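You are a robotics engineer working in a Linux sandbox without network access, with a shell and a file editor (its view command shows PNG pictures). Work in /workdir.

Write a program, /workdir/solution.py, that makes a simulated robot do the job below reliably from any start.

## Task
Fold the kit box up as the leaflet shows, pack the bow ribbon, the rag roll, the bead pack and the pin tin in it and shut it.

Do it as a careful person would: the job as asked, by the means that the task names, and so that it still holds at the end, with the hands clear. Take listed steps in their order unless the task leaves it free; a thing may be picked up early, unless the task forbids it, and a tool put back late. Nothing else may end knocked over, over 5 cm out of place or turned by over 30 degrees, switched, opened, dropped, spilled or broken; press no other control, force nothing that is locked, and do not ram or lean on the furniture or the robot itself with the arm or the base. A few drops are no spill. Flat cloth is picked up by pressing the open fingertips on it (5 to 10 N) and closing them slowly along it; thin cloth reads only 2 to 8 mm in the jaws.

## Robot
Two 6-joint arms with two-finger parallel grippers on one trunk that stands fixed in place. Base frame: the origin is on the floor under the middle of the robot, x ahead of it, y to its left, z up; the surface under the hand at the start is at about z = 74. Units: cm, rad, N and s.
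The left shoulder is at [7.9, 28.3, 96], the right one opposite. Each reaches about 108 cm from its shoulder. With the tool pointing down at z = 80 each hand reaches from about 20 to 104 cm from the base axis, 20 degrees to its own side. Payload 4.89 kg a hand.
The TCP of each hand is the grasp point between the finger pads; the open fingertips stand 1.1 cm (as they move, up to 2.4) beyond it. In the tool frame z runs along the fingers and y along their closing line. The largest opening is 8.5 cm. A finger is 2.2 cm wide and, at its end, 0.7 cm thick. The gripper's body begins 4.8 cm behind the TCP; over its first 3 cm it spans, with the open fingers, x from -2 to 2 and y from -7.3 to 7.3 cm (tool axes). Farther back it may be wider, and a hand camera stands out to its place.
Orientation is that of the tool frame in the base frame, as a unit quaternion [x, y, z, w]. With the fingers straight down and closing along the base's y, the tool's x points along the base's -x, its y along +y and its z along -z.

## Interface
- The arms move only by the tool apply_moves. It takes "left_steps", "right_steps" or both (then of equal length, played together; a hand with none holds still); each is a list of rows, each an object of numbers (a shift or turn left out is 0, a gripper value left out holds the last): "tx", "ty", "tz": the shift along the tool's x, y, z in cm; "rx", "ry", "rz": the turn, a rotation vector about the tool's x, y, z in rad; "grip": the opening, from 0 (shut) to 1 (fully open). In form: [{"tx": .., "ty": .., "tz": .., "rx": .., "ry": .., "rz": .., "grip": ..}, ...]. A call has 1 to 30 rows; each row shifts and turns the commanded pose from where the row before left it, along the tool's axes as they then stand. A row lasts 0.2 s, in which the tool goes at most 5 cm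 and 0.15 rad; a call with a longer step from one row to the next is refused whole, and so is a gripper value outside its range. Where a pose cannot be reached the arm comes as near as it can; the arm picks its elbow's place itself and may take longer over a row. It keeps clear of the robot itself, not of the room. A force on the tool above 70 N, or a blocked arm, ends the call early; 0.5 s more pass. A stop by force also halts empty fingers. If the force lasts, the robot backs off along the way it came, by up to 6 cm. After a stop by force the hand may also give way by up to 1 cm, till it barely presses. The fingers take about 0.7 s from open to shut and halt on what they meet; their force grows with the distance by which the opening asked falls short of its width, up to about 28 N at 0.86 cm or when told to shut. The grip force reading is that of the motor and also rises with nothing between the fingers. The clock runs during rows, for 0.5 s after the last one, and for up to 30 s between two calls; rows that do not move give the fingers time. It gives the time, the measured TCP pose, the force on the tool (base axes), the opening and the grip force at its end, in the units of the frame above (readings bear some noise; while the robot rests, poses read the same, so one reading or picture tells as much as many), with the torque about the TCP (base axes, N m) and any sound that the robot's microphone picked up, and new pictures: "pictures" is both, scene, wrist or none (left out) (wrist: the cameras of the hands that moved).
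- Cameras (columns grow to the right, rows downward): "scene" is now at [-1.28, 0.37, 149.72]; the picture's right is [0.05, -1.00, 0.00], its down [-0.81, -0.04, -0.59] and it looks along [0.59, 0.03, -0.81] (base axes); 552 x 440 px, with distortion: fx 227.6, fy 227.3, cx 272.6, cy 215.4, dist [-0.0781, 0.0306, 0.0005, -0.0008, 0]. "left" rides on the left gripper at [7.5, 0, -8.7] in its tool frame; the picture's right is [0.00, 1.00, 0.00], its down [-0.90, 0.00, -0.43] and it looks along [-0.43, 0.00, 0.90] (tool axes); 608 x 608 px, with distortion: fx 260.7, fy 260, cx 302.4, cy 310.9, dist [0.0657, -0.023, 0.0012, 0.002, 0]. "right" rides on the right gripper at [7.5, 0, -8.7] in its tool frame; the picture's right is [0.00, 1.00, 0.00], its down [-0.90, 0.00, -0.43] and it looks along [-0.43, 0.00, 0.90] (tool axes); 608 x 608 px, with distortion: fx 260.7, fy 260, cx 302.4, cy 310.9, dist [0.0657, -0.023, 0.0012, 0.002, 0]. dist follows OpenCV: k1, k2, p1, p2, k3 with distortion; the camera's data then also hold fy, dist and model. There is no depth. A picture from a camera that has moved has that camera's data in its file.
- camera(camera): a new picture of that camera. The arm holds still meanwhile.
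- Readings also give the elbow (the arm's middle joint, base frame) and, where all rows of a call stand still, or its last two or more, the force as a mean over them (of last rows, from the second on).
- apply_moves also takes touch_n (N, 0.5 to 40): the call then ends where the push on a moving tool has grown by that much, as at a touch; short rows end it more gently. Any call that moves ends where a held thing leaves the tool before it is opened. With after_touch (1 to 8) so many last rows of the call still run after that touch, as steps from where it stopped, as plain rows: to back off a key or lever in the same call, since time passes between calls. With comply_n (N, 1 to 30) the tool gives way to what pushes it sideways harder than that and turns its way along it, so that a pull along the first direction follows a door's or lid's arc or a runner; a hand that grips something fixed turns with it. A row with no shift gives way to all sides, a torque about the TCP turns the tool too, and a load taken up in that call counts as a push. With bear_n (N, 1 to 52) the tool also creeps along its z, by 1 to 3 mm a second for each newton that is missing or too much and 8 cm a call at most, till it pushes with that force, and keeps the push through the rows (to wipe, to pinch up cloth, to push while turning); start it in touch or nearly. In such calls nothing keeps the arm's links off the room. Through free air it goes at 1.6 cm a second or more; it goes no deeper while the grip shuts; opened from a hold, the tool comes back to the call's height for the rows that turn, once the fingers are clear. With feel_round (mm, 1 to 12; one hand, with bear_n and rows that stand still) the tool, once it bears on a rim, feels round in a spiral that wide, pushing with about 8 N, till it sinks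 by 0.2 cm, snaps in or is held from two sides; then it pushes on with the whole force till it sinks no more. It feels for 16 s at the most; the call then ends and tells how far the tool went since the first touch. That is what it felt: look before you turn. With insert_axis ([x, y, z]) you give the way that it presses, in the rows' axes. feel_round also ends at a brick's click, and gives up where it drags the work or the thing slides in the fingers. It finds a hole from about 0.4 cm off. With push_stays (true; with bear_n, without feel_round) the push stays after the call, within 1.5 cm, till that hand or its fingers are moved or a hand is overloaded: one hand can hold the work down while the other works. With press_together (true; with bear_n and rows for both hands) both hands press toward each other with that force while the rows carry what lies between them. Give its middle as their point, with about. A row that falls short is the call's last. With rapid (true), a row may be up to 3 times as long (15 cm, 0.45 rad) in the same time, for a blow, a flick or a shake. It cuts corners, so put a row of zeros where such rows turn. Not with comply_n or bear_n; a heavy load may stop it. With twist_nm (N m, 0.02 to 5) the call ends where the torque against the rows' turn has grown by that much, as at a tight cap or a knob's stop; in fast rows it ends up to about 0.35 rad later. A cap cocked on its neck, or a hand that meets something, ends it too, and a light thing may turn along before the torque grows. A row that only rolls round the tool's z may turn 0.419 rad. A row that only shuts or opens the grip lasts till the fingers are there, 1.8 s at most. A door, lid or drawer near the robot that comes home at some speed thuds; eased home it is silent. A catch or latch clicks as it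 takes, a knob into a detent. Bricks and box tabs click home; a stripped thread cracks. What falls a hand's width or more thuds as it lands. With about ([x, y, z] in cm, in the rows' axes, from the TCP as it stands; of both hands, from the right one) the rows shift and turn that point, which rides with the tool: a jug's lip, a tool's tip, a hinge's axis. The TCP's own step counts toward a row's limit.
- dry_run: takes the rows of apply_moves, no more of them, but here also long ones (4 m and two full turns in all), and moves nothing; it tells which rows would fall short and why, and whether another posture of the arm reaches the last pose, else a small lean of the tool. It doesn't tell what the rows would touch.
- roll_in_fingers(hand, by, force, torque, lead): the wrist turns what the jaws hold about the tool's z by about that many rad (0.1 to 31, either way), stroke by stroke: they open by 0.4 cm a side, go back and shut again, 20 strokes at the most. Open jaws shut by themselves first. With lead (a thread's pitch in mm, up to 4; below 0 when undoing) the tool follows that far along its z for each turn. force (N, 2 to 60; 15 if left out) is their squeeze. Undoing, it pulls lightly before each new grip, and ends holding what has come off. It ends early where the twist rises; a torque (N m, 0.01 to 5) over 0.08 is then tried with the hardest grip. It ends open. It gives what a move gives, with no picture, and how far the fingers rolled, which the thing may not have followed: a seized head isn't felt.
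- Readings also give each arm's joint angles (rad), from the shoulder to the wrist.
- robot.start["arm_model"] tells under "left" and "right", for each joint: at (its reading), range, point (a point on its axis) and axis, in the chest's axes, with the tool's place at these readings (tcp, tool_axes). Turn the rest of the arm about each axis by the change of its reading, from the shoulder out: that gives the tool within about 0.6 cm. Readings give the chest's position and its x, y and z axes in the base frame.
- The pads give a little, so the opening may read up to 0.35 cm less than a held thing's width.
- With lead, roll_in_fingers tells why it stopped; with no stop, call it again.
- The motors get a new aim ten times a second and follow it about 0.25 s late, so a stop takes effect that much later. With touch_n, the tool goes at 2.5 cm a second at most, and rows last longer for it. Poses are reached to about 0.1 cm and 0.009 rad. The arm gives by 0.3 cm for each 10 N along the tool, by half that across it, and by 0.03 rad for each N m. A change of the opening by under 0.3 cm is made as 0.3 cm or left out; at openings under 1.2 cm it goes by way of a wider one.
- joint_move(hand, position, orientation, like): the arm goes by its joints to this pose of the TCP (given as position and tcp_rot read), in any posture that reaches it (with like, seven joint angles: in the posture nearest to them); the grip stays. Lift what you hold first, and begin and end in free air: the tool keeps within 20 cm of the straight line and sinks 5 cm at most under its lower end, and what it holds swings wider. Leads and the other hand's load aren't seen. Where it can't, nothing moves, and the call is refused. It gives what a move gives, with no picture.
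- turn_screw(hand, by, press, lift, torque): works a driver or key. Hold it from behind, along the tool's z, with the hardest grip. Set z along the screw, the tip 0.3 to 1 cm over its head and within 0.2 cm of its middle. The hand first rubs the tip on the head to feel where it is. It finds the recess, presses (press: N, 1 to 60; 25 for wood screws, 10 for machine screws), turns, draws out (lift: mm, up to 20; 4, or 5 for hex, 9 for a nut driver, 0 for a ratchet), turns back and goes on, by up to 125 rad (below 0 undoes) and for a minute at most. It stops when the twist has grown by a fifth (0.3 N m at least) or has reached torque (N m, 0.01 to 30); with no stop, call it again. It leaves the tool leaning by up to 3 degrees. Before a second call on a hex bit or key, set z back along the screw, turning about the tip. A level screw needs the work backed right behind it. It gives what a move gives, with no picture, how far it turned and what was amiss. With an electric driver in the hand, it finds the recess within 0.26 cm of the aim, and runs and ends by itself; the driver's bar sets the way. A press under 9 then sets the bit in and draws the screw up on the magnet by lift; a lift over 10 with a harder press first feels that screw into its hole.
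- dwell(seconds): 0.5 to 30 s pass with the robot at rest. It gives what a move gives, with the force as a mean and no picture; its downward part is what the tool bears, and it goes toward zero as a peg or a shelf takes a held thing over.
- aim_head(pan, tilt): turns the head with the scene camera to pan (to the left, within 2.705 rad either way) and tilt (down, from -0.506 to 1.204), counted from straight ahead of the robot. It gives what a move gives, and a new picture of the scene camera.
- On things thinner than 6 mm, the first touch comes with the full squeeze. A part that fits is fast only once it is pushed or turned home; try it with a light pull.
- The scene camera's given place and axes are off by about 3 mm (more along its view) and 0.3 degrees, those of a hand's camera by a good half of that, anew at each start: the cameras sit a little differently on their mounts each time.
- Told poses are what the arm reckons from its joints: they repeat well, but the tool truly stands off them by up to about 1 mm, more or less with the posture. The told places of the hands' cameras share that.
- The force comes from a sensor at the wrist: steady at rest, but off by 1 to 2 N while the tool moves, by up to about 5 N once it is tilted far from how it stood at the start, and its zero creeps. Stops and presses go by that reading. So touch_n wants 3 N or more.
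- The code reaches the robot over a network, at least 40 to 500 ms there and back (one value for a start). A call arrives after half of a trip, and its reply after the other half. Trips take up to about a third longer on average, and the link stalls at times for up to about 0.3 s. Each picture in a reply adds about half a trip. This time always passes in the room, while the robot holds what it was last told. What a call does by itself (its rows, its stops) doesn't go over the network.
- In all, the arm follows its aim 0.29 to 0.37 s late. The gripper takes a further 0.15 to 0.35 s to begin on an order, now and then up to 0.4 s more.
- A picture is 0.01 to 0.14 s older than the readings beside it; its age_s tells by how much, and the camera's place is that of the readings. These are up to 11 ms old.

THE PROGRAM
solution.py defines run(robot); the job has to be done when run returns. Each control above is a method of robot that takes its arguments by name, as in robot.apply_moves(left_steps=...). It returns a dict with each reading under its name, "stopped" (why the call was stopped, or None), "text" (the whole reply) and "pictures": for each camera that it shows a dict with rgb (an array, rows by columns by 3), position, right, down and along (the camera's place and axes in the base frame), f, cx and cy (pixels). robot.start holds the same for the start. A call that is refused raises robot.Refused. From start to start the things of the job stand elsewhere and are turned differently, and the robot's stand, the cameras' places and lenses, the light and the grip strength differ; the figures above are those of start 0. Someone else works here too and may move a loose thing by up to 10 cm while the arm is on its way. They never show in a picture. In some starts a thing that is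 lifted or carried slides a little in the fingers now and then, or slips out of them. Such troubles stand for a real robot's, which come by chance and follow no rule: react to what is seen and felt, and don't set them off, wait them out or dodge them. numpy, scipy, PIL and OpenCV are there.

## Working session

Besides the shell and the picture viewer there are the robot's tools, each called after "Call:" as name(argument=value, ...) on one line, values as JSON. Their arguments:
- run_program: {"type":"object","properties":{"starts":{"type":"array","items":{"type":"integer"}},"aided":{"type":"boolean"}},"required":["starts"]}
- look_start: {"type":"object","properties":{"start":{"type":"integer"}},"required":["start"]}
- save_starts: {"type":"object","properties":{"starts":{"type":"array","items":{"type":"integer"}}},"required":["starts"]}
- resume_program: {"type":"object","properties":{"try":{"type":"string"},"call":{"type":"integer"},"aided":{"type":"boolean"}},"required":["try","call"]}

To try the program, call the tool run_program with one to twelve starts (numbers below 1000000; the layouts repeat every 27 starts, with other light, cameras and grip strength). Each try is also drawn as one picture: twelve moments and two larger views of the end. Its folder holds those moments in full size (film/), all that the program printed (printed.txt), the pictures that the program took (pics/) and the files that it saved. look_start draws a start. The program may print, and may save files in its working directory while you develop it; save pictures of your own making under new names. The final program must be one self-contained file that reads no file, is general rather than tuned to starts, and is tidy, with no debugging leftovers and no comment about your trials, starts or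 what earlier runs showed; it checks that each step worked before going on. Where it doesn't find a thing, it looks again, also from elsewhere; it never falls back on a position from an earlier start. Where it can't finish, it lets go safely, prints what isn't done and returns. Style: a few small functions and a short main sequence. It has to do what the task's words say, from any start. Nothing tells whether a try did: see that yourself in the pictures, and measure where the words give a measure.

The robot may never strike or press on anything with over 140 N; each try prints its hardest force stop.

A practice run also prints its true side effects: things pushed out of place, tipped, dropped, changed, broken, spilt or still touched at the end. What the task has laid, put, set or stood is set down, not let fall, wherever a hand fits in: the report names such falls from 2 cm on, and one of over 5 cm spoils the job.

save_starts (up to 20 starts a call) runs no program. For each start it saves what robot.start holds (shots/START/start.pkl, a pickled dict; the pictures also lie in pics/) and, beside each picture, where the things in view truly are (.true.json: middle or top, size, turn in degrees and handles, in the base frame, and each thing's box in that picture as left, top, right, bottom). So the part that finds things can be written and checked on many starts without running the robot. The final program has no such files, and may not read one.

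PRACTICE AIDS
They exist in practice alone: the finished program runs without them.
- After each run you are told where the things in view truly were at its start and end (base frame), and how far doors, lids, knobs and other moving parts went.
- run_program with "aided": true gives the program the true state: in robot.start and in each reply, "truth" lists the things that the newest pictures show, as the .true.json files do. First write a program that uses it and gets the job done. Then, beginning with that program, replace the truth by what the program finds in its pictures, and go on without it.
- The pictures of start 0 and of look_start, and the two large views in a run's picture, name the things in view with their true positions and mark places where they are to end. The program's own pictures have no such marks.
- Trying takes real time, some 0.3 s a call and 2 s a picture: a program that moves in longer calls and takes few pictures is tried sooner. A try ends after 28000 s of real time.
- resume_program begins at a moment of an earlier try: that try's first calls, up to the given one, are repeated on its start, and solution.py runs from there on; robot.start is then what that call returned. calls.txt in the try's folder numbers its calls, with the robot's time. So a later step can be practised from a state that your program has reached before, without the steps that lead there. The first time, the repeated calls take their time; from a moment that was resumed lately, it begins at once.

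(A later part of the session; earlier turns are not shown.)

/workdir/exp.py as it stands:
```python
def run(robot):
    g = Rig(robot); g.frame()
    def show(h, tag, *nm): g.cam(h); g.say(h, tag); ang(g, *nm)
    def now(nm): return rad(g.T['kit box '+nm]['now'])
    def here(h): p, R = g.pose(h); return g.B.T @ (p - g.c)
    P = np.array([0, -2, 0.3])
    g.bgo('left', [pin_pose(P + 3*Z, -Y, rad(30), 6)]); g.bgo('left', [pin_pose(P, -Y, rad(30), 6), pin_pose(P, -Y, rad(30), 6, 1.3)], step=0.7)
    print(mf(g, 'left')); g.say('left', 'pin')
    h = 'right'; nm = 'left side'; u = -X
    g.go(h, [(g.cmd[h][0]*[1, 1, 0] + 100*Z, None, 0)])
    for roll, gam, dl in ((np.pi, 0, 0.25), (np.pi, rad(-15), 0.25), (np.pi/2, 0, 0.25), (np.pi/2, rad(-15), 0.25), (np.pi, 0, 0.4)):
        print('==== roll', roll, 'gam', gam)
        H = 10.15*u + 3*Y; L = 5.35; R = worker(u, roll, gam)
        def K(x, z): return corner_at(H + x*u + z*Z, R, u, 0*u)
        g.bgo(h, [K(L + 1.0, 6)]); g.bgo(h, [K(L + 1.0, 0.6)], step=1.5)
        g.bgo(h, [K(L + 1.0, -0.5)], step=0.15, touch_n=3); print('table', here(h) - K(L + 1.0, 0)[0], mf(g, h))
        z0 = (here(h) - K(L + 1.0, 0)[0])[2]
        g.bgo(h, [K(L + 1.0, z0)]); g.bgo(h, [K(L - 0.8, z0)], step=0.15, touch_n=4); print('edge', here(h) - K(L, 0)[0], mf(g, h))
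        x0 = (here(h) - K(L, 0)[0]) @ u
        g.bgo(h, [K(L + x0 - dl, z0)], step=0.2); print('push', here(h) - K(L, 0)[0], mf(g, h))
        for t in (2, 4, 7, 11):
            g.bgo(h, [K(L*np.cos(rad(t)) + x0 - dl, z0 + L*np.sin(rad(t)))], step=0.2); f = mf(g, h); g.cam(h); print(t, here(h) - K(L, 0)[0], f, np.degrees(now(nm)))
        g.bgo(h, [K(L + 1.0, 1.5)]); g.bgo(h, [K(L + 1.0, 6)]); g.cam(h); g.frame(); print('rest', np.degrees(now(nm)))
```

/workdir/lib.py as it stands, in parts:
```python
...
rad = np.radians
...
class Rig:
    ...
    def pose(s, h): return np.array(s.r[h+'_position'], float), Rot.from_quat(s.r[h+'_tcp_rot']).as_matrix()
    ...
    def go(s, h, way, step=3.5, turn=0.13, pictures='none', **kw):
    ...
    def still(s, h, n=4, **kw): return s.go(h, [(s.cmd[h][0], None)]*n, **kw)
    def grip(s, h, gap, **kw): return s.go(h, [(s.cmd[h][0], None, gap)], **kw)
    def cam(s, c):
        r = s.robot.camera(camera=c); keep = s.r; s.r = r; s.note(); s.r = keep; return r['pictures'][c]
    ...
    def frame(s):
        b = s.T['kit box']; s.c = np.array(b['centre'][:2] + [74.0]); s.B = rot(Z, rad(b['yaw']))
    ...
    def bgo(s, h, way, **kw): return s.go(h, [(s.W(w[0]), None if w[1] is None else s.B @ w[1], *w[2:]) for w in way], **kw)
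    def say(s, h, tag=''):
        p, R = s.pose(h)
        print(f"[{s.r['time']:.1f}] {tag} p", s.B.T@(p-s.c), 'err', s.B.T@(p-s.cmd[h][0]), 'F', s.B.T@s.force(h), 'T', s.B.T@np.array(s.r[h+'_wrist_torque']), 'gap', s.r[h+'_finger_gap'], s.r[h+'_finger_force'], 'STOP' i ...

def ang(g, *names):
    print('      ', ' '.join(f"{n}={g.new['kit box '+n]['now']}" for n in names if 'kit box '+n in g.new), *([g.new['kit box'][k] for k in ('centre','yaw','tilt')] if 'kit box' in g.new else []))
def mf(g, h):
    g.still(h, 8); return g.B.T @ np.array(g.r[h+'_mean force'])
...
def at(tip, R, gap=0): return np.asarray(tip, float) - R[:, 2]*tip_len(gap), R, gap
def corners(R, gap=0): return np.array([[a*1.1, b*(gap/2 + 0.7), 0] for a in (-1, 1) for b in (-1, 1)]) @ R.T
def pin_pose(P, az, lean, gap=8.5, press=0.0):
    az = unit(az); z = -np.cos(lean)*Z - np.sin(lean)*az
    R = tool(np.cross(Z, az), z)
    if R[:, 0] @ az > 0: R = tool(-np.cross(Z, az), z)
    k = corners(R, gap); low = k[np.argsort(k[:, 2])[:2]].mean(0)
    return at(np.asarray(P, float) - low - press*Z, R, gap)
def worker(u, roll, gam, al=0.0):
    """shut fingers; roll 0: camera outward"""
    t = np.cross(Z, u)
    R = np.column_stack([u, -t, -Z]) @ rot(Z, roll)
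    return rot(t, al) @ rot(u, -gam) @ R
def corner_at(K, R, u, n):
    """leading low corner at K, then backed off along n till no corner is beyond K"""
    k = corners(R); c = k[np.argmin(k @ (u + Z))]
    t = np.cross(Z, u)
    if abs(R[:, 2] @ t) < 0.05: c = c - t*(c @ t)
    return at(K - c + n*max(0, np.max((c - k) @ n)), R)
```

Call:
run_program(starts=[14], aided=true)

```text
start 14: the program ran to its end; ended at 234 s after 124 calls; force stops 0; side effects: kit is still touched; picture: runs/014_start14/film.png
truly, at the start (base frame, cm): kit box middle [69.3, -9.6, 74.1], turned -134.0 degrees; bow ribbon middle [44.9, 9.8, 76.1], turned -54.0 degrees; kit box inside top [69.4, -9.7, 74.3], turned -134.0 degrees; rag roll middle [51.8, 14.8, 76.2], turned -54.0 degrees; bead pack middle [58.5, 19.6, 76.1], turned -54.0 degrees; pin tin middle [65.2, 24.4, 76.0], turned -54.0 degrees; kit box right front ear middle [52.0, -10.7, 74.1], turned to -0.0 degrees (shut 90.0, open 0.0); kit box right side middle [60.4, -18.8, 74.1], turned to -0.0 degrees (shut 90.0, open 0.0); kit box front wall middle [60.8, -1.4, 74.1], turned to -0.0 degrees (shut 90.0, open 0.0); kit box wall top middle [58.6, 0.7, 74.1], turned to -0.0 degrees (shut 90.0, open 0.0); kit box right back ear middle [68.9, -26.9, 74.1], turned to 0.0 degrees (shut 90.0, open 0.0); goods board middle [55.1, 17.1, 74.4], turned -54.0 degrees; kit box inner wall middle [56.5, 2.7, 74.1], turned to -0.0 degrees (shut 90.0, open 0.0); kit box back wall middle [77.8, -17.8, 74.1], turned to -0.0 degrees (shut 90.0, open 0.0); kit box left front ear middle [69.7, 7.8, 74.1], turned to -0.0 degrees (shut 90.0, open 0.0); kit box left side middle [78.2, -0.3, 74.1], turned to 0.0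 degrees (shut 90.0, open 0.0)
truly, at the end (base frame, cm): kit box middle [66.6, -13.0, 74.1], turned -132.0 degrees; bow ribbon middle [44.9, 9.8, 76.1], turned -54.0 degrees; kit box inside top [66.7, -13.1, 74.3], turned -132.0 degrees; rag roll middle [51.8, 14.8, 76.2], turned -54.0 degrees; bead pack middle [58.5, 19.6, 76.1], turned -54.0 degrees; pin tin middle [65.2, 24.4, 76.0], turned -54.0 degrees; kit box left side middle [75.1, -3.5, 74.1], turned to 0.0 degrees (shut 90.0, open 0.0); kit box front wall middle [57.7, -5.2, 74.1], turned to -0.0 degrees (shut 90.0, open 0.0); kit box left front ear middle [66.3, 4.3, 74.2], turned to 0.0 degrees (shut 90.0, open 0.0); kit box left back ear middle [83.9, -11.3, 74.2], turned to 0.0 degrees (shut 90.0, open 0.0); kit box wall top middle [55.5, -3.2, 74.1], turned to -0.0 degrees (shut 90.0, open 0.0); kit box back wall middle [75.4, -20.9, 74.1], turned to 0.0 degrees (shut 90.0, open 0.0); kit box inner wall middle [53.3, -1.3, 74.1], turned to 0.0 degrees (shut 90.0, open 0.0); kit box right side middle [58.1, -22.6, 74.2], turned to 0.0 degrees (shut 90.0, open 0.0); kit box right front ear middle [49.3, -14.8, 74.2], turned to -0.0 degrees (shut 90.0, open 0.0); kit box left lid wing middle [92.0, -19.8, 74.2], turned to 0.0 degrees (shut 90.0, open 0.0)
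truly, parts that move: kit box right front ear turns from 90 (shut) to 0 (open) degrees: -0 at the start, -0 to -0 on the way, -0 at the end; kit box right side turns from 90 (shut) to 0 (open) degrees: -0 at the start, -0 to 0.1 on the way, 0 at the end; kit box front wall turns from 90 (shut) to 0 (open) degrees: -0 at the start, -0 to -0 on the way, -0 at the end; kit box wall top turns from 90 (shut) to 0 (open) degrees: -0 at the start, -0 to -0 on the way, -0 at the end; kit box right back ear turns from 90 (shut) to 0 (open) degrees: 0 at the start, 0 to 0.1 on the way, 0 at the end; kit box inner wall turns from 90 (shut) to 0 (open) degrees: -0 at the start, -0 to -0 on the way, 0 at the end; kit box back wall turns from 90 (shut) to 0 (open) degrees: -0 at the start, -0 to -0 on the way, 0 at the end; kit box left front ear turns from 90 (shut) to 0 (open) degrees: -0 at the start, -0 to -0 on the way, 0 at the end
[ 0.7  -1.16 21.32]
[11.3] pin p [-0.03 -1.88  2.33] err [-0.03  0.11  1.15] F [ 0.53 -1.85 21.5 ] T [-0.   -0.17  0.  ] gap 6.12 7.5 
==== roll 3.141592653589793 gam 0
table [-0.01 -0.05 -0.01] [ 0.42 -0.13  1.94]
edge [0.2  0.03 0.01] [-0.1   0.21  0.24]
push [ 0.39  0.01 -0.  ] [-0.12 -0.03  0.26]
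2 [0.41 0.06 0.11] [0.02 0.23 0.18] -0.0
4 [0.41 0.03 0.29] [0.03 0.3  0.07] -0.0
7 [0.38 0.02 0.57] [ 0.11 -0.04  0.  ] -0.0
11 [ 0.46 -0.03  0.97] [ 0.03  0.22 -0.09] -0.0
rest 0.0
==== roll 3.141592653589793 gam -0.2617993877991494
table [-0.01  0.04 -0.07] [-0.46  0.63  0.38]
edge [ 0.78  0.03 -0.08] [-0.87  0.52 -0.06]
push [ 1.08 -0.01 -0.06] [-0.64  0.81 -0.33]
2 [ 1.04 -0.01  0.11] [-0.28  0.91 -0.4 ] 0.0
4 [1.06 0.   0.3 ] [-0.24  0.73 -0.36] 0.0
7 [1.03 0.02 0.55] [-0.07  0.74 -0.57] 0.0
11 [ 1.12 -0.05  0.92] [ 0.04  1.   -0.39] 0.0
rest 0.0
==== roll 1.5707963267948966 gam 0
table [ 0.01 -0.    0.02] [0.51 0.34 0.57]
edge [0.77 0.01 0.03] [-0.1   0.26 -0.19]
push [ 1.03 -0.    0.01] [0.02 0.47 0.02]
2 [ 1.01 -0.01  0.2 ] [ 0.21  0.5  -0.19] 0.0
4 [ 1.01 -0.01  0.39] [ 0.12  0.53 -0.33] 0.0
7 [ 1.02 -0.02  0.66] [ 0.08  0.33 -0.35] 0.0
11 [ 1.11 -0.04  0.96] [ 0.18  0.5  -0.29] 0.0
rest 0.0
==== roll 1.5707963267948966 gam -0.2617993877991494
table [ 0.   -0.03 -0.01] [-0.34  0.68 -0.01]
edge [0.82 0.03 0.01] [-0.25  0.84  0.04]
push [ 1.06  0.11 -0.01] [-0.31  0.86  0.19]
2 [1.06 0.12 0.18] [-0.17  0.59 -0.09] 0.0
4 [1.13 0.02 0.37] [-0.06  0.84 -0.47] 0.0
7 [1.13 0.03 0.57] [-0.16  0.83 -0.52] 0.0
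11 [1.12 0.01 0.96] [-0.09  0.68 -0.55] 0.0
rest 0.0
==== roll 3.141592653589793 gam 0
table [0.04 0.04 0.01] [-0.14  0.53  0.61]
edge [ 0.78  0.05 -0.  ] [-0.33  0.12  0.11]
push [ 1.1  -0.03  0.04] [-0.78  0.31  0.29]
2 [ 1.11 -0.03  0.2 ] [-0.06  0.48  0.01] 0.0
4 [ 1.12 -0.02  0.37] [-0.3   0.56 -0.25] -0.0
7 [1.15 0.03 0.68] [ 0.08  0.48 -0.35] -0.0
11 [ 1.25 -0.07  0.98] [ 0.08  0.57 -0.33] -0.0
rest 0.0
```

```bash
cd /workdir && python3 - <<'E'
s=open('exp.py').read()
s=s.replace("g.bgo('left', [pin_pose(P, -Y, rad(30), 6), pin_pose(P, -Y, rad(30), 6, 1.3)], step=0.7)","g.bgo('left', [pin_pose(P, -Y, rad(30), 6)], step=0.7); g.still('left', 8, bear_n=25, push_stays=True, insert_axis=list(map(float, g.cmd['left'][1].T @ -Z)))")
s=s.replace("print(mf(g, 'left')); g.say('left', 'pin')","g.say('left', 'pin')")
s=s.replace("print('rest', np.degrees(now(nm)))","print('rest', np.degrees(now(nm))); g.say('left', 'pin')")
open('exp.py','w').write(s)
E
cat lib.py exp.py > solution.py
```

```text
(no output)
```

Call:
run_program(starts=[14], aided=true)

```text
start 14: the program ran to its end; ended at 231 s after 124 calls; force stops 0; side effects: kit is still touched; picture: runs/015_start14/film.png
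truly, at the start (base frame, cm): kit box middle [69.3, -9.6, 74.1], turned -134.0 degrees; bow ribbon middle [44.9, 9.8, 76.1], turned -54.0 degrees; kit box inside top [69.4, -9.7, 74.3], turned -134.0 degrees; rag roll middle [51.8, 14.8, 76.2], turned -54.0 degrees; bead pack middle [58.5, 19.6, 76.1], turned -54.0 degrees; pin tin middle [65.2, 24.4, 76.0], turned -54.0 degrees; kit box right front ear middle [52.0, -10.7, 74.1], turned to -0.0 degrees (shut 90.0, open 0.0); kit box right side middle [60.4, -18.8, 74.1], turned to -0.0 degrees (shut 90.0, open 0.0); kit box front wall middle [60.8, -1.4, 74.1], turned to -0.0 degrees (shut 90.0, open 0.0); kit box wall top middle [58.6, 0.7, 74.1], turned to -0.0 degrees (shut 90.0, open 0.0); kit box right back ear middle [68.9, -26.9, 74.1], turned to 0.0 degrees (shut 90.0, open 0.0); goods board middle [55.1, 17.1, 74.4], turned -54.0 degrees; kit box inner wall middle [56.5, 2.7, 74.1], turned to -0.0 degrees (shut 90.0, open 0.0); kit box back wall middle [77.8, -17.8, 74.1], turned to -0.0 degrees (shut 90.0, open 0.0); kit box left front ear middle [69.7, 7.8, 74.1], turned to -0.0 degrees (shut 90.0, open 0.0); kit box left side middle [78.2, -0.3, 74.1], turned to 0.0 degrees (shut 90.0, open 0.0)
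truly, at the end (base frame, cm): kit box middle [69.2, -9.6, 74.1], turned -134.0 degrees; bow ribbon middle [44.9, 9.8, 76.1], turned -54.0 degrees; kit box inside top [69.3, -9.7, 74.3], turned -134.0 degrees; rag roll middle [51.8, 14.8, 76.2], turned -54.0 degrees; bead pack middle [58.5, 19.6, 76.1], turned -54.0 degrees; pin tin middle [65.2, 24.4, 76.0], turned -54.0 degrees; kit box left side middle [78.1, -0.4, 74.1], turned to 0.0 degrees (shut 90.0, open 0.0); kit box front wall middle [60.7, -1.4, 74.2], turned to 0.0 degrees (shut 90.0, open 0.0); kit box left back ear middle [86.5, -8.6, 74.2], turned to 0.1 degrees (shut 90.0, open 0.0); kit box right side middle [60.3, -18.8, 74.2], turned to 0.1 degrees (shut 90.0, open 0.0); kit box wall top middle [58.6, 0.7, 74.2], turned to -0.0 degrees (shut 90.0, open 0.0); kit box back wall middle [77.7, -17.9, 74.1], turned to 0.0 degrees (shut 90.0, open 0.0); kit box inner wall middle [56.5, 2.8, 74.2], turned to -0.0 degrees (shut 90.0, open 0.0); kit box right front ear middle [51.8, -10.6, 74.2], turned to -0.0 degrees (shut 90.0, open 0.0); kit box left front ear middle [69.7, 7.8, 74.2], turned to 0.0 degrees (shut 90.0, open 0.0); box leaflet middle [103.5, 10.9, 87.3], turned -40.0 degrees
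truly, parts that move: kit box right front ear turns from 90 (shut) to 0 (open) degrees: -0 at the start, -0 to -0 on the way, -0 at the end; kit box right side turns from 90 (shut) to 0 (open) degrees: -0 at the start, -0 to 0.1 on the way, 0.1 at the end; kit box front wall turns from 90 (shut) to 0 (open) degrees: -0 at the start, -0 to -0 on the way, 0 at the end; kit box wall top turns from 90 (shut) to 0 (open) degrees: -0 at the start, -0 to -0 on the way, -0 at the end; kit box right back ear turns from 90 (shut) to 0 (open) degrees: 0 at the start, 0 to 0.1 on the way, 0.1 at the end; kit box inner wall turns from 90 (shut) to 0 (open) degrees: -0 at the start, -0 to -0 on the way, -0 at the end; kit box back wall turns from 90 (shut) to 0 (open) degrees: -0 at the start, -0 to -0 on the way, 0 at the end; kit box left front ear turns from 90 (shut) to 0 (open) degrees: -0 at the start, -0 to -0 on the way, 0 at the end
1.86 25.1 ] T [-0.05 -0.18  0.01] gap 6.2 8.4 
==== roll 3.141592653589793 gam 0
table [-0.01 -0.05 -0.  ] [-0.28  0.72  1.94]
edge [0.03 0.01 0.03] [-1.95  1.52  0.44]
push [ 0.04 -0.02  0.03] [-7.65  0.35  0.07]
2 [0.05 0.   0.22] [-7.75  0.41 -0.87] 2.3000000000000003
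4 [0.08 0.   0.38] [-7.5   0.39 -1.17] 4.1
7 [ 0.1  -0.02  0.58] [-5.63  1.51 -1.63] 6.3
11 [ 0.15 -0.01  0.87] [-6.63  0.41 -2.43] 9.3
rest 0.1
[57.0] pin p [ 0.09 -1.82  2.24] err [ 0.1   0.1  -0.11] F [ 2.99  1.22 25.4 ] T [ 0.02 -0.42  0.01] gap 6.36 8.6 
==== roll 3.141592653589793 gam -0.2617993877991494
table [-0.12  0.04 -0.08] [-0.47  1.13  1.31]
edge [ 0.07  0.03 -0.08] [-2.29  1.52  1.21]
push [ 0.08  0.   -0.03] [-10.82   2.26  -0.31]
2 [ 0.07 -0.02  0.1 ] [-8.69  1.11 -0.9 ] 1.8
4 [ 0.09 -0.    0.24] [-8.65  1.3  -1.46] 3.6
7 [ 0.12 -0.01  0.48] [-8.37  1.53 -1.93] 6.3
11 [ 0.19 -0.05  0.92] [-9.31  2.79 -2.2 ] 10.3
rest 0.0
[99.0] pin p [ 0.11 -1.83  2.23] err [ 0.12  0.09 -0.12] F [ 3.26  0.37 25.6 ] T [ 0.03 -0.43 -0.04] gap 6.36 8.7 
==== roll 1.5707963267948966 gam 0
table [ 0.01 -0.04 -0.  ] [-0.08  1.27  1.77]
edge [ 0.19  0.04 -0.  ] [-0.01 -0.45  1.37]
push [ 0.24  0.04 -0.  ] [-6.16  2.81 -0.1 ]
2 [0.22 0.04 0.15] [-5.84  1.51 -0.76] 1.7
4 [0.24 0.04 0.38] [-5.52  1.37 -1.54] 4.1
7 [0.29 0.01 0.59] [-5.26  1.55 -1.93] 6.4
11 [ 0.52 -0.06  1.05] [-0.    0.3  -0.03] 0.0
rest 0.0
[143.3] pin p [ 0.1  -1.83  2.22] err [ 0.11  0.08 -0.13] F [ 3.19  0.44 25.5 ] T [-0.01 -0.43 -0.01] gap 6.36 9.2 
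==== roll 1.5707963267948966 gam -0.2617993877991494
table [ 0.02 -0.02 -0.02] [0.11 0.43 1.58]
edge [ 0.2  -0.02  0.02] [-2.32  1.91  0.37]
push [ 0.25 -0.02 -0.01] [-6.42  0.73  0.48]
2 [ 0.28 -0.01  0.11] [-7.79  1.04 -0.63] 1.6
4 [ 0.25 -0.02  0.24] [-6.79  2.54 -0.68] 2.9
7 [ 0.3  -0.    0.54] [-7.12  2.76 -1.41] 6.1
11 [ 0.36 -0.01  0.85] [-7.46  1.32 -2.42] 9.4
rest 0.0
[185.4] pin p [ 0.05 -1.75  2.21] err [ 0.13  0.1  -0.14] F [ 3.4   0.22 25.3 ] T [ 0.03 -0.42 -0.01] gap 6.36 9.5 
==== roll 3.141592653589793 gam 0
table [-0.01  0.02 -0.02] [-0.27  0.91  2.  ]
edge [-0.01  0.01  0.03] [-2.08  1.03  0.5 ]
push [ 0.03 -0.02  0.01] [-12.71   1.21   0.15]
2 [0.08 0.02 0.11] [-12.91   1.34  -0.19] 1.3
4 [0.09 0.03 0.32] [-11.48   2.69  -1.03] 3.4
7 [ 0.15 -0.    0.55] [-11.52   2.63  -1.39] 6.000000000000001
11 [0.18 0.02 0.89] [-10.8    2.86  -1.98] 9.8
rest 0.0
[229.7] pin p [ 0.08 -1.76  2.2 ] err [ 0.16  0.09 -0.15] F [ 4.67 -0.08 25.  ] T [ 0.04 -0.41 -0.05] gap 6.4 9.4
```

```bash
cd /workdir && cat >> lib.py <<'E'
def sweep_way(H, u, L, th0, ths, roll, gam, al_end, dl=0.25, zc=0.0):
    way = []; s = max(L*np.sin(th0) - zc, 0); r = L - s - 0.1
    for th in ths:
        n = np.sin(th)*u - np.cos(th)*Z; d = np.cos(th)*u + np.sin(th)*Z
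        al = al_end*np.clip((th - rad(60))/rad(50), 0, 1); R = worker(u, roll, gam, al)
        if th + al < np.pi/2:
            E = H + 0.15*Z + L*d + 0.15*n
            K = E - s*(np.cos(al)*Z + np.sin(al)*u) - dl*np.interp(th, rad([30, 70]), [1, 0.3])*u
            way.append(corner_at(K, R, u, u*0))
        else: way.append(corner_at(H + 0.15*Z + r*d + 0.1*n, R, u, n))
    return way
def here(g, h): p, R = g.pose(h); return g.B.T @ (p - g.c)
def pin(g, h, P, az, lean, gap=6, n=25):
    P = np.asarray(P, float)
    g.bgo(h, [pin_pose(P + 9*Z, az, lean, gap)]); g.bgo(h, [pin_pose(P + 1.5*Z, az, lean, gap), pin_pose(P + 0.05*Z, az, lean, gap)], step=1.5)
    g.still(h, 8, bear_n=n, push_stays=True, insert_axis=list(map(float, g.cmd[h][1].T @ -Z)))
def up(g, h, d=10, gap=None):
    g.go(h, [(g.cmd[h][0] + d*Z, None)])
    if gap is not None: g.grip(h, gap)
def show(g, h, tag, *nm): g.cam(h); g.say(h, tag); ang(g, *nm)
def now(g, nm): return rad(g.T['kit box '+nm]['now'])
def lift_edge(g, h, H, u, L, roll, gam, top=32, dl=0.35):
    R = worker(u, roll, gam)
    def K(x, z): return corner_at(H + x*u + z*Z, R, u, 0*u)
    g.bgo(h, [K(L + 0.8, 9)]); g.bgo(h, [K(L + 0.8, 1), K(L + 0.8, -0.04)], step=1.5)
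    g.bgo(h, [K(L - 0.8, -0.04)], step=0.15, touch_n=4)
    x0 = (here(g, h) - K(L, 0)[0]) @ u; print('edge at', round(x0, 2)); H = H + x0*u
    g.bgo(h, sweep_way(H - 0.04*Z, u, L, 0, rad(np.r_[0, 0, np.linspace(0, top, 9)]), roll, gam, 0, dl))
    return H
E
cat > exp.py <<'E'
def run(robot):
    g = Rig(robot); g.frame()
    pin(g, 'left', [0, -2, 0.3], -Y, rad(30))
    h = 'right'
    g.go(h, [(g.cmd[h][0]*[1, 1, 0] + 100*Z, None, 0)])
    for nm, u, roll, gam, goals in (('right side', X, np.pi, 0, (90, 90, 90, 140, 155, 165)), ('left side', -X, 0, rad(-15), (157,))):
        H = 10.15*u + 3*Y; L = 5.35; R = worker(u, roll, gam)
        def K(x, z): return corner_at(H + x*u + z*Z, R, u, 0*u)
        H = lift_edge(g, h, H, u, L, roll, gam); show(g, h, 'lifted', nm)
        g.bgo(h, [K(L + 0.8, 2.8)]); show(g, h, 'free', nm)
        th0 = now(g, nm)
        for i, goal in enumerate(goals):
            a = now(g, nm); al_end = rad(20)
            w = sweep_way(H, u, L, th0, np.linspace(a, rad(goal), 20), roll, gam, al_end)
            if i == 0: g.bgo(h, [K(L + 0.6, 0.0)], step=1); g.bgo(h, w[:1], step=0.3)
            g.bgo(h, w); print(mf(g, h)); show(g, h, f'at {goal}', nm)
            if i == 2: robot.dwell(seconds=25); print(mf(g, h))
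            back = sweep_way(H, u, L, th0, np.linspace(rad(goal), rad(0.55*goal - 18), 12), roll, gam, al_end, dl=0)
            g.bgo(h, back); show(g, h, 'rest', nm)
        up(g, h)
        g.say('left', 'pin')
E
cat lib.py exp.py > solution.py
```

```text
(no output)
```

Call:
run_program(starts=[14], aided=true)

```text
start 14: the program ran to its end; ended at 170 s after 61 calls; force stops 0; side effects: kit is still touched; picture: runs/016_start14/film.png
truly, at the start (base frame, cm): kit box middle [69.3, -9.6, 74.1], turned -134.0 degrees; bow ribbon middle [44.9, 9.8, 76.1], turned -54.0 degrees; kit box inside top [69.4, -9.7, 74.3], turned -134.0 degrees; rag roll middle [51.8, 14.8, 76.2], turned -54.0 degrees; bead pack middle [58.5, 19.6, 76.1], turned -54.0 degrees; pin tin middle [65.2, 24.4, 76.0], turned -54.0 degrees; kit box right front ear middle [52.0, -10.7, 74.1], turned to -0.0 degrees (shut 90.0, open 0.0); kit box right side middle [60.4, -18.8, 74.1], turned to -0.0 degrees (shut 90.0, open 0.0); kit box front wall middle [60.8, -1.4, 74.1], turned to -0.0 degrees (shut 90.0, open 0.0); kit box wall top middle [58.6, 0.7, 74.1], turned to -0.0 degrees (shut 90.0, open 0.0); kit box right back ear middle [68.9, -26.9, 74.1], turned to 0.0 degrees (shut 90.0, open 0.0); goods board middle [55.1, 17.1, 74.4], turned -54.0 degrees; kit box inner wall middle [56.5, 2.7, 74.1], turned to -0.0 degrees (shut 90.0, open 0.0); kit box back wall middle [77.8, -17.8, 74.1], turned to -0.0 degrees (shut 90.0, open 0.0); kit box left front ear middle [69.7, 7.8, 74.1], turned to -0.0 degrees (shut 90.0, open 0.0); kit box left side middle [78.2, -0.3, 74.1], turned to 0.0 degrees (shut 90.0, open 0.0)
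truly, at the end (base frame, cm): kit box middle [69.4, -9.6, 74.1], turned -134.0 degrees; bow ribbon middle [44.9, 9.8, 76.1], turned -54.0 degrees; kit box inside top [69.5, -9.7, 74.3], turned -134.0 degrees; rag roll middle [51.8, 14.8, 76.2], turned -54.0 degrees; bead pack middle [58.5, 19.6, 76.1], turned -54.0 degrees; pin tin middle [65.2, 24.4, 76.0], turned -54.0 degrees; kit box front wall middle [60.9, -1.4, 74.1], turned to 0.0 degrees (shut 90.0, open 0.0); kit box wall top middle [58.7, 0.6, 74.2], turned to -0.0 degrees (shut 90.0, open 0.0); kit box right side middle [60.6, -18.9, 74.2], turned to 0.1 degrees (shut 90.0, open 0.0); kit box left side middle [78.3, -0.3, 74.2], turned to 0.4 degrees (shut 90.0, open 0.0); kit box back wall middle [78.0, -17.8, 74.1], turned to 0.0 degrees (shut 90.0, open 0.0); kit box inner wall middle [56.6, 2.7, 74.2], turned to -0.0 degrees (shut 90.0, open 0.0); kit box right front ear middle [52.1, -10.7, 74.2], turned to 0.0 degrees (shut 90.0, open 0.0); kit box left front ear middle [69.8, 7.8, 74.2], turned to 0.0 degrees (shut 90.0, open 0.0); kit box left back ear middle [86.8, -8.5, 74.2], turned to 0.0 degrees (shut 90.0, open 0.0); kit box lid middle [86.1, -25.6, 74.1], turned to -0.0 degrees (shut 90.0, open 0.0)
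truly, parts that move: kit box right front ear turns from 90 (shut) to 0 (open) degrees: -0 at the start, -0 to -0 on the way, 0 at the end; kit box right side turns from 90 (shut) to 0 (open) degrees: -0 at the start, -0 to 0.1 on the way, 0.1 at the end; kit box front wall turns from 90 (shut) to 0 (open) degrees: -0 at the start, -0 to -0 on the way, 0 at the end; kit box wall top turns from 90 (shut) to 0 (open) degrees: -0 at the start, -0 to -0 on the way, -0 at the end; kit box right back ear turns from 90 (shut) to 0 (open) degrees: 0 at the start, 0 to 0.1 on the way, 0.1 at the end; kit box inner wall turns from 90 (shut) to 0 (open) degrees: -0 at the start, -0 to -0 on the way, -0 at the end; kit box back wall turns from 90 (shut) to 0 (open) degrees: -0 at the start, -0 to -0 on the way, 0 at the end; kit box left front ear turns from 90 (shut) to 0 (open) degrees: -0 at the start, -0 to -0 on the way, 0 at the end
  2.99  5.26] err [-0.   -0.01  0.02] F [-0.27  0.71  0.4 ] T [-0.11 -0.01  0.  ] gap 0.0 14.2 
       right side=0.0 [69.4, -9.6, 74.1] -134.0 0
[0.14 0.13 0.38]
[64.0] at 90 p [11.72  3.02  7.59] err [0.01 0.02 0.05] F [0.21 0.07 0.2 ] T [-0.01  0.03 -0.03] gap 0.0 14.3 
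       right side=0.0 [69.4, -9.6, 74.1] -134.0 0
[0.12 0.24 0.29]
[96.7] rest p [15.72  3.02  5.29] err [-0.05  0.02  0.05] F [0.   0.28 0.2 ] T [-0.04  0.01  0.  ] gap 0.0 14.5 
       right side=0.0 [69.4, -9.6, 74.1] -134.0 0
[-0.08  0.59  0.65]
[105.0] at 140 p [7.95 3.01 5.52] err [0.02 0.01 0.02] F [-0.27  0.57  0.4 ] T [-0.09 -0.03  0.01] gap 0.0 14.4 
       right side=0.0 [69.4, -9.6, 74.1] -134.0 0
[109.2] rest p [14.01  2.95  7.18] err [-0.   -0.05  0.1 ] F [-0.14  0.29 -0.1 ] T [-0.05  0.01  0.01] gap 0.0 14.2 
       right side=0.0 [69.4, -9.6, 74.1] -134.0 0
[-0.2   0.34  0.82]
[117.8] at 155 p [7.2  3.03 4.36] err [ 0.02  0.03 -0.  ] F [-0.35  0.36  0.7 ] T [-0.06 -0.06  0.  ] gap 0.0 14.7 
       right side=0.1 [69.4, -9.6, 74.1] -134.0 0
[122.8] rest p [13.4   3.03  7.39] err [-0.06  0.03 -0.  ] F [-0.06  0.5   0.1 ] T [-0.08  0.02  0.  ] gap 0.0 14.4 
       right side=0.1 [69.4, -9.6, 74.1] -134.0 0
[-0.11  0.65  0.51]
[131.6] at 165 p [6.84 3.05 3.62] err [-0.05  0.05 -0.07] F [-0.27  0.71  0.6 ] T [-0.11 -0.03  0.  ] gap 0.0 14.1 
       right side=0.1 [69.4, -9.6, 74.1] -134.0 0
[135.9] rest p [13.03  3.05  7.5 ] err [-0.04  0.05 -0.03] F [ 0.08  0.78 -0.3 ] T [-0.13  0.04 -0.01] gap 0.0 14.1 
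       right side=0.1 [69.4, -9.6, 74.1] -134.0 0
[138.3] pin p [-0.07 -1.87  2.36] err [-0.04  0.09  0.06] F [ 0.03 -2.19 24.5 ] T [-0.02 -0.08  0.05] gap 6.2 8.2 
edge at 0.04
[149.7] lifted p [-15.63   2.97   5.32] err [-0.06  0.02 -0.02] F [-0.55  0.72 -0.3 ] T [-0.1  -0.07  0.  ] gap 0.0 13.8 
       left side=0.0 [69.4, -9.6, 74.1] -134.0 0
[151.6] free p [-17.46   2.94   5.3 ] err [-0.02 -0.02 -0.02] F [-0.13  0.71 -0.6 ] T [-0.11  0.   -0.02] gap 0.0 15.1 
       left side=0.0 [69.4, -9.6, 74.1] -134.0 0
[ 0.22  0.81 -0.35]
[163.4] at 157 p [-7.5   2.86  4.31] err [-0.21 -0.09  0.02] F [ 0.36  0.63 -0.4 ] T [-0.13  0.04 -0.03] gap 0.0 13.5 
       left side=0.4 [69.4, -9.6, 74.1] -134.0 0
[167.5] rest p [-13.67   2.91   7.62] err [-0.12 -0.04  0.1 ] F [-0.06  0.78 -0.2 ] T [-0.1   0.02 -0.04] gap 0.0 14.1 
       left side=0.4 [69.4, -9.6, 74.1] -134.0 0
[169.9] pin p [-0.06 -1.87  2.34] err [-0.03  0.09  0.04] F [ 0.82 -1.43 24.4 ] T [-0.06 -0.08  0.01] gap 6.2 7.4
```

```bash
cd /workdir && head -24 $(ls -d runs/* | tail -1)/printed.txt | cut -c1-180
```

```text
edge at -0.12
[24.9] lifted p [15.4   3.    5.18] err [-0.01 -0.   -0.06] F [ 0.5  0.2 -0.3] T [-0.04  0.09 -0.01] gap 0.0 13.9 
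       right side=0.0 [69.4, -9.6, 74.1] -134.0 0
[26.8] free p [17.28  3.01  5.16] err [ 0.    0.01 -0.06] F [-0.07  0.21  0.1 ] T [-0.06  0.03 -0.02] gap 0.0 13.9 
       right side=0.0 [69.4, -9.6, 74.1] -134.0 0
[0.18 0.35 0.34]
[38.5] at 90 p [11.74  2.98  7.52] err [ 0.03 -0.02 -0.02] F [0.29 0.42 0.5 ] T [-0.06  0.04 -0.03] gap 0.0 14.3 
       right side=0.0 [69.4, -9.6, 74.1] -134.0 0
[42.6] rest p [15.8   3.02  5.27] err [0.03 0.02 0.03] F [0.07 0.21 0.4 ] T [-0.05  0.02  0.02] gap 0.0 14.4 
       right side=0.0 [69.4, -9.6, 74.1] -134.0 0
[0.11 0.42 0.4 ]
[51.1] at 90 p [11.69  2.99  7.57] err [-0.02 -0.01  0.03] F [0.15 0.7  0.3 ] T [-0.08  0.03 -0.01] gap 0.0 14.3 
       right side=0.0 [69.4, -9.6, 74.1] -134.0 0
[55.5] rest p [15.77  2.99  5.26] err [-0.   -0.01  0.02] F [-0.27  0.71  0.4 ] T [-0.11 -0.01  0.  ] gap 0.0 14.2 
       right side=0.0 [69.4, -9.6, 74.1] -134.0 0
[0.14 0.13 0.38]
[64.0] at 90 p [11.72  3.02  7.59] err [0.01 0.02 0.05] F [0.21 0.07 0.2 ] T [-0.01  0.03 -0.03] gap 0.0 14.3 
       right side=0.0 [69.4, -9.6, 74.1] -134.0 0
[0.12 0.24 0.29]
[96.7] rest p [15.72  3.02  5.29] err [-0.05  0.02  0.05] F [0.   0.28 0.2 ] T [-0.04  0.01  0.  ] gap 0.0 14.5 
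       right side=0.0 [69.4, -9.6, 74.1] -134.0 0
[-0.08  0.59  0.65]
[105.0] at 140 p [7.95 3.01 5.52] err [0.02 0.01 0.02] F [-0.27  0.57  0.4 ] T [-0.09 -0.03  0.01] gap 0.0 14.4 
       right side=0.0 [69.4, -9.6, 74.1] -134.0 0
```

```bash
cd /workdir && cat > exp.py <<'E'
def run(robot):
    g = Rig(robot); g.frame()
    pin(g, 'left', [0, -2, 0.3], -Y, rad(30))
    h = 'right'; nm = 'left side'; u = -X; roll = np.pi; gam = rad(-15); L = 5.35
    g.go(h, [(g.cmd[h][0]*[1, 1, 0] + 100*Z, None, 0)])
    for dl, dth, top in ((0.35, 4, 12), (0.35, 1, 12), (0.6, 4, 12), (0.35, 1, 36), (0.6, 2, 36)):
        H = 10.15*u + 3*Y; R = worker(u, roll, gam); print('====', dl, dth, top)
        def K(x, z): return corner_at(H + x*u + z*Z, R, u, 0*u)
        g.bgo(h, [K(L + 0.8, 6)]); g.bgo(h, [K(L + 0.8, 1), K(L + 0.8, -0.04)], step=1.5)
        g.bgo(h, [K(L - 0.8, -0.04)], step=0.15, touch_n=4); g.say(h, 'touch')
        x0 = (here(g, h) - K(L, 0)[0]) @ u; H = H + x0*u
        g.bgo(h, sweep_way(H - 0.04*Z, u, L, 0, rad([0, 0, 0]), roll, gam, 0, dl)); g.say(h, 'push')
        for a in range(0, top, 12):
            g.bgo(h, sweep_way(H - 0.04*Z, u, L, 0, rad(np.arange(a + dth, a + 12.1, dth)), roll, gam, 0, dl)); show(g, h, 'up', nm)
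        g.bgo(h, [K(L + 1, 3)]); g.cam(h); g.frame(); print('rest', np.degrees(now(g, nm)))
E
cat lib.py exp.py > solution.py
```

```text
(no output)
```

Call:
run_program(starts=[14], aided=true)

```text
start 14: the program ran to its end; ended at 95 s after 52 calls; force stops 0; side effects: kit is still touched; picture: runs/017_start14/film.png
truly, at the start (base frame, cm): kit box middle [69.3, -9.6, 74.1], turned -134.0 degrees; bow ribbon middle [44.9, 9.8, 76.1], turned -54.0 degrees; kit box inside top [69.4, -9.7, 74.3], turned -134.0 degrees; rag roll middle [51.8, 14.8, 76.2], turned -54.0 degrees; bead pack middle [58.5, 19.6, 76.1], turned -54.0 degrees; pin tin middle [65.2, 24.4, 76.0], turned -54.0 degrees; kit box right front ear middle [52.0, -10.7, 74.1], turned to -0.0 degrees (shut 90.0, open 0.0); kit box right side middle [60.4, -18.8, 74.1], turned to -0.0 degrees (shut 90.0, open 0.0); kit box front wall middle [60.8, -1.4, 74.1], turned to -0.0 degrees (shut 90.0, open 0.0); kit box wall top middle [58.6, 0.7, 74.1], turned to -0.0 degrees (shut 90.0, open 0.0); kit box right back ear middle [68.9, -26.9, 74.1], turned to 0.0 degrees (shut 90.0, open 0.0); goods board middle [55.1, 17.1, 74.4], turned -54.0 degrees; kit box inner wall middle [56.5, 2.7, 74.1], turned to -0.0 degrees (shut 90.0, open 0.0); kit box back wall middle [77.8, -17.8, 74.1], turned to -0.0 degrees (shut 90.0, open 0.0); kit box left front ear middle [69.7, 7.8, 74.1], turned to -0.0 degrees (shut 90.0, open 0.0); kit box left side middle [78.2, -0.3, 74.1], turned to 0.0 degrees (shut 90.0, open 0.0)
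truly, at the end (base frame, cm): kit box middle [69.1, -9.7, 74.1], turned -134.0 degrees; bow ribbon middle [44.9, 9.8, 76.1], turned -54.0 degrees; kit box inside top [69.2, -9.8, 74.3], turned -134.0 degrees; rag roll middle [51.8, 14.8, 76.2], turned -54.0 degrees; bead pack middle [58.5, 19.6, 76.1], turned -54.0 degrees; pin tin middle [65.2, 24.4, 76.0], turned -54.0 degrees; kit box left side middle [78.1, -0.5, 74.2], turned to 0.8 degrees (shut 90.0, open 0.0); kit box front wall middle [60.7, -1.4, 74.2], turned to 0.1 degrees (shut 90.0, open 0.0); kit box left back ear middle [86.5, -8.7, 74.2], turned to 0.0 degrees (shut 90.0, open 0.0); kit box right side middle [60.1, -18.8, 74.2], turned to 0.1 degrees (shut 90.0, open 0.0); kit box wall top middle [58.5, 0.7, 74.2], turned to -0.0 degrees (shut 90.0, open 0.0); kit box back wall middle [77.6, -17.9, 74.1], turned to 0.0 degrees (shut 90.0, open 0.0); kit box inner wall middle [56.4, 2.7, 74.2], turned to -0.0 degrees (shut 90.0, open 0.0); kit box left front ear middle [69.7, 7.7, 74.2], turned to 0.1 degrees (shut 90.0, open 0.0); kit box right front ear middle [51.8, -10.6, 74.2], turned to 0.1 degrees (shut 90.0, open 0.0); box leaflet middle [103.5, 10.9, 87.3], turned -40.0 degrees
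truly, parts that move: kit box right front ear turns from 90 (shut) to 0 (open) degrees: -0 at the start, -0 to 0.1 on the way, 0.1 at the end; kit box right side turns from 90 (shut) to 0 (open) degrees: -0 at the start, -0 to 0.1 on the way, 0.1 at the end; kit box front wall turns from 90 (shut) to 0 (open) degrees: -0 at the start, -0 to 0.1 on the way, 0.1 at the end; kit box wall top turns from 90 (shut) to 0 (open) degrees: -0 at the start, -0 to -0 on the way, -0 at the end; kit box right back ear turns from 90 (shut) to 0 (open) degrees: 0 at the start, 0 to 0.1 on the way, 0.1 at the end; kit box inner wall turns from 90 (shut) to 0 (open) degrees: -0 at the start, -0 to -0 on the way, -0 at the end; kit box back wall turns from 90 (shut) to 0 (open) degrees: -0 at the start, -0 to -0 on the way, 0 at the end; kit box left front ear turns from 90 (shut) to 0 (open) degrees: -0 at the start, -0 to 0.1 on the way, 0.1 at the end
.09] F [-0.13  0.43 -0.3 ] T [-0.07  0.02 -0.02] gap 0.0 14.4 
       left side=0.4 [69.3, -9.6, 74.1] -134.0 0
rest 0.4
==== 0.35 1 12
[33.8] touch p [-16.59   2.91   2.47] err [0. 0. 0.] F [-0.28  0.43  0.1 ] T [-0.09 -0.01  0.01] gap 0.0 14.3 STOP
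[35.5] push p [-16.53   2.96   2.59] err [-0.29  0.01  0.11] F [-10.39   0.11  -0.3 ] T [-0.09  0.25 -0.08] gap 0.0 15.6 
[39.1] up p [-16.16   3.12   3.63] err [-0.01  0.17  0.03] F [-0.13  0.43 -0.2 ] T [-0.06 -0.02  0.  ] gap 0.0 14.1 
       left side=0.0 [69.3, -9.6, 74.1] -134.0 0
rest 0.0
==== 0.6 4 12
[47.8] touch p [-16.57   3.03   2.53] err [0. 0. 0.] F [-1.83  0.74  0.1 ] T [-0.07 -0.01 -0.01] gap 0.0 15.2 STOP
[49.5] push p [-16.35   2.95   2.61] err [-0.38  0.    0.13] F [-15.93   3.25  -0.1 ] T [-0.03  0.35 -0.06] gap 0.0 15.3 
[51.1] up p [-16.21   2.96   3.59] err [-0.33  0.01 -0.01] F [-13.88   3.    -1.8 ] T [-0.1   0.31 -0.06] gap 0.0 15.8 
       left side=12.1 [69.1, -9.6, 74.1] -134.0 0
rest 0.0
==== 0.35 1 36
[59.8] touch p [-16.55   2.9    2.44] err [0. 0. 0.] F [-2.38  1.46  1.2 ] T [-0.1   0.   -0.01] gap 0.0 15.2 STOP
[61.5] push p [-16.49   2.91   2.61] err [-0.29 -0.04  0.13] F [-12.29   0.64  -0.3 ] T [-0.09  0.28 -0.08] gap 0.0 15.1 
[65.0] up p [-16.38   2.92   3.5 ] err [-0.27 -0.03 -0.1 ] F [-10.41  -0.6   -2.3 ] T [-0.12  0.23 -0.08] gap 0.0 14.9 
       left side=11.5 [69.1, -9.7, 74.1] -134.0 0
[69.2] up p [-15.82   3.01   4.68] err [-0.03  0.06  0.01] F [-0.06  0.64 -0.3 ] T [-0.11 -0.01 -0.02] gap 0.0 14.4 
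       left side=0.0 [69.1, -9.7, 74.1] -134.0 0
[73.5] up p [-15.31   3.08   5.62] err [-0.01  0.13 -0.04] F [-0.2  0.5 -0.3] T [-0.11 -0.02 -0.02] gap 0.0 14.7 
       left side=0.0 [69.1, -9.6, 74.1] -134.0 0
rest 0.0
==== 0.6 2 36
[82.3] touch p [-16.55   3.03   2.47] err [0. 0. 0.] F [-2.16  1.66  0.8 ] T [-0.13  0.    0.  ] gap 0.0 14.9 STOP
[84.1] push p [-16.45   2.97   2.69] err [-0.51  0.02  0.21] F [-17.21   2.85  -0.3 ] T [-0.11  0.28 -0.06] gap 0.0 14.9 
[86.3] up p [-16.26   3.     3.64] err [-0.4   0.05  0.04] F [-14.1    2.65  -2.  ] T [-0.04  0.29 -0.06] gap 0.0 14.7 
       left side=13.3 [69.1, -9.7, 74.1] -134.0 0
[89.3] up p [-15.5    2.95   4.66] err [ 0.04 -0.   -0.01] F [-0.13  0.43 -0.4 ] T [-0.08  0.   -0.03] gap 0.0 14.2 
       left side=0.7 [69.1, -9.7, 74.1] -134.0 0
[92.2] up p [-15.11   2.99   5.67] err [-0.04  0.04  0.01] F [-0.2   0.64 -0.4 ] T [-0.13 -0.01 -0.03] gap 0.0 14.0 
       left side=0.8 [69.1, -9.7, 74.1] -134.0 0
rest 0.8
```

```bash
cd /workdir && head -14 $(ls -d runs/* | tail -1)/printed.txt | cut -c1-180
```

```text
==== 0.35 4 12
[20.7] touch p [-16.55   2.91   2.51] err [0. 0. 0.] F [-2.03  0.95  0.  ] T [-0.07 -0.01  0.02] gap 0.0 14.1 STOP
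[22.4] push p [-16.53   2.86   2.64] err [-0.33 -0.09  0.16] F [-11.37   0.69  -0.2 ] T [-0.12  0.21 -0.03] gap 0.0 14.3 
[24.1] up p [-16.17   2.93   3.69] err [-0.05 -0.02  0.09] F [-0.13  0.43 -0.3 ] T [-0.07  0.02 -0.02] gap 0.0 14.4 
       left side=0.4 [69.3, -9.6, 74.1] -134.0 0
rest 0.4
==== 0.35 1 12
[33.8] touch p [-16.59   2.91   2.47] err [0. 0. 0.] F [-0.28  0.43  0.1 ] T [-0.09 -0.01  0.01] gap 0.0 14.3 STOP
[35.5] push p [-16.53   2.96   2.59] err [-0.29  0.01  0.11] F [-10.39   0.11  -0.3 ] T [-0.09  0.25 -0.08] gap 0.0 15.6 
[39.1] up p [-16.16   3.12   3.63] err [-0.01  0.17  0.03] F [-0.13  0.43 -0.2 ] T [-0.06 -0.02  0.  ] gap 0.0 14.1 
       left side=0.0 [69.3, -9.6, 74.1] -134.0 0
rest 0.0
==== 0.6 4 12
[47.8] touch p [-16.57   3.03   2.53] err [0. 0. 0.] F [-1.83  0.74  0.1 ] T [-0.07 -0.01 -0.01] gap 0.0 15.2 STOP
```

```bash
cd /workdir && cat > exp.py <<'E'
def run(robot):
    g = Rig(robot); g.frame()
    pin(g, 'left', [0, -2, 0.3], -Y, rad(30))
    h = 'right'; nm = 'left side'; u = -X; roll = np.pi; gam = rad(-15); L = 5.35
    g.go(h, [(g.cmd[h][0]*[1, 1, 0] + 100*Z, None, 0)])
    for dl, down, a0, a1, top in ((0.4, 0.25, 0, 0, 18), (0.4, 0.25, -10, -10, 18), (0.4, 0.25, 0, 0, 36), (0.4, 0.25, -10, -10, 36)):
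        H = 10.15*u + 3*Y; print('====', dl, down, a0, a1, top)
        def K(x, z, t=0):
            R = worker(u, roll, gam, rad(a0 + (a1 - a0)*t/top)); k = corners(R); c = k[np.argmin(k @ (u + Z))]
            return at(H + x*u + z*Z - c, R)
        g.bgo(h, [K(L + 0.8, 6)]); g.bgo(h, [K(L + 0.8, 1), K(L + 0.8, 0)], step=1.5)
        g.bgo(h, [K(L - 0.8, 0)], step=0.15, touch_n=4); g.say(h, 'touch')
        x0 = (here(g, h) - K(L, 0)[0]) @ u; H = H + x0*u
        g.bgo(h, [K(L, -down), K(L - dl, -down), K(L - dl, -down), K(L - dl, -down)]); g.say(h, 'push')
        for a in range(0, top, 6):
            g.bgo(h, [K(L*np.cos(t) + 0.15*np.sin(t) - dl, L*np.sin(t) - down, np.degrees(t)) for t in rad([a + 3, a + 6])]); show(g, h, f'up {a+6}', nm)
        g.bgo(h, [K(L + 1, 3)]); g.cam(h); g.frame(); print('rest', np.degrees(now(g, nm)))
        if now(g, nm) > rad(3): break
E
cat lib.py exp.py > solution.py
```

```text
(no output)
```

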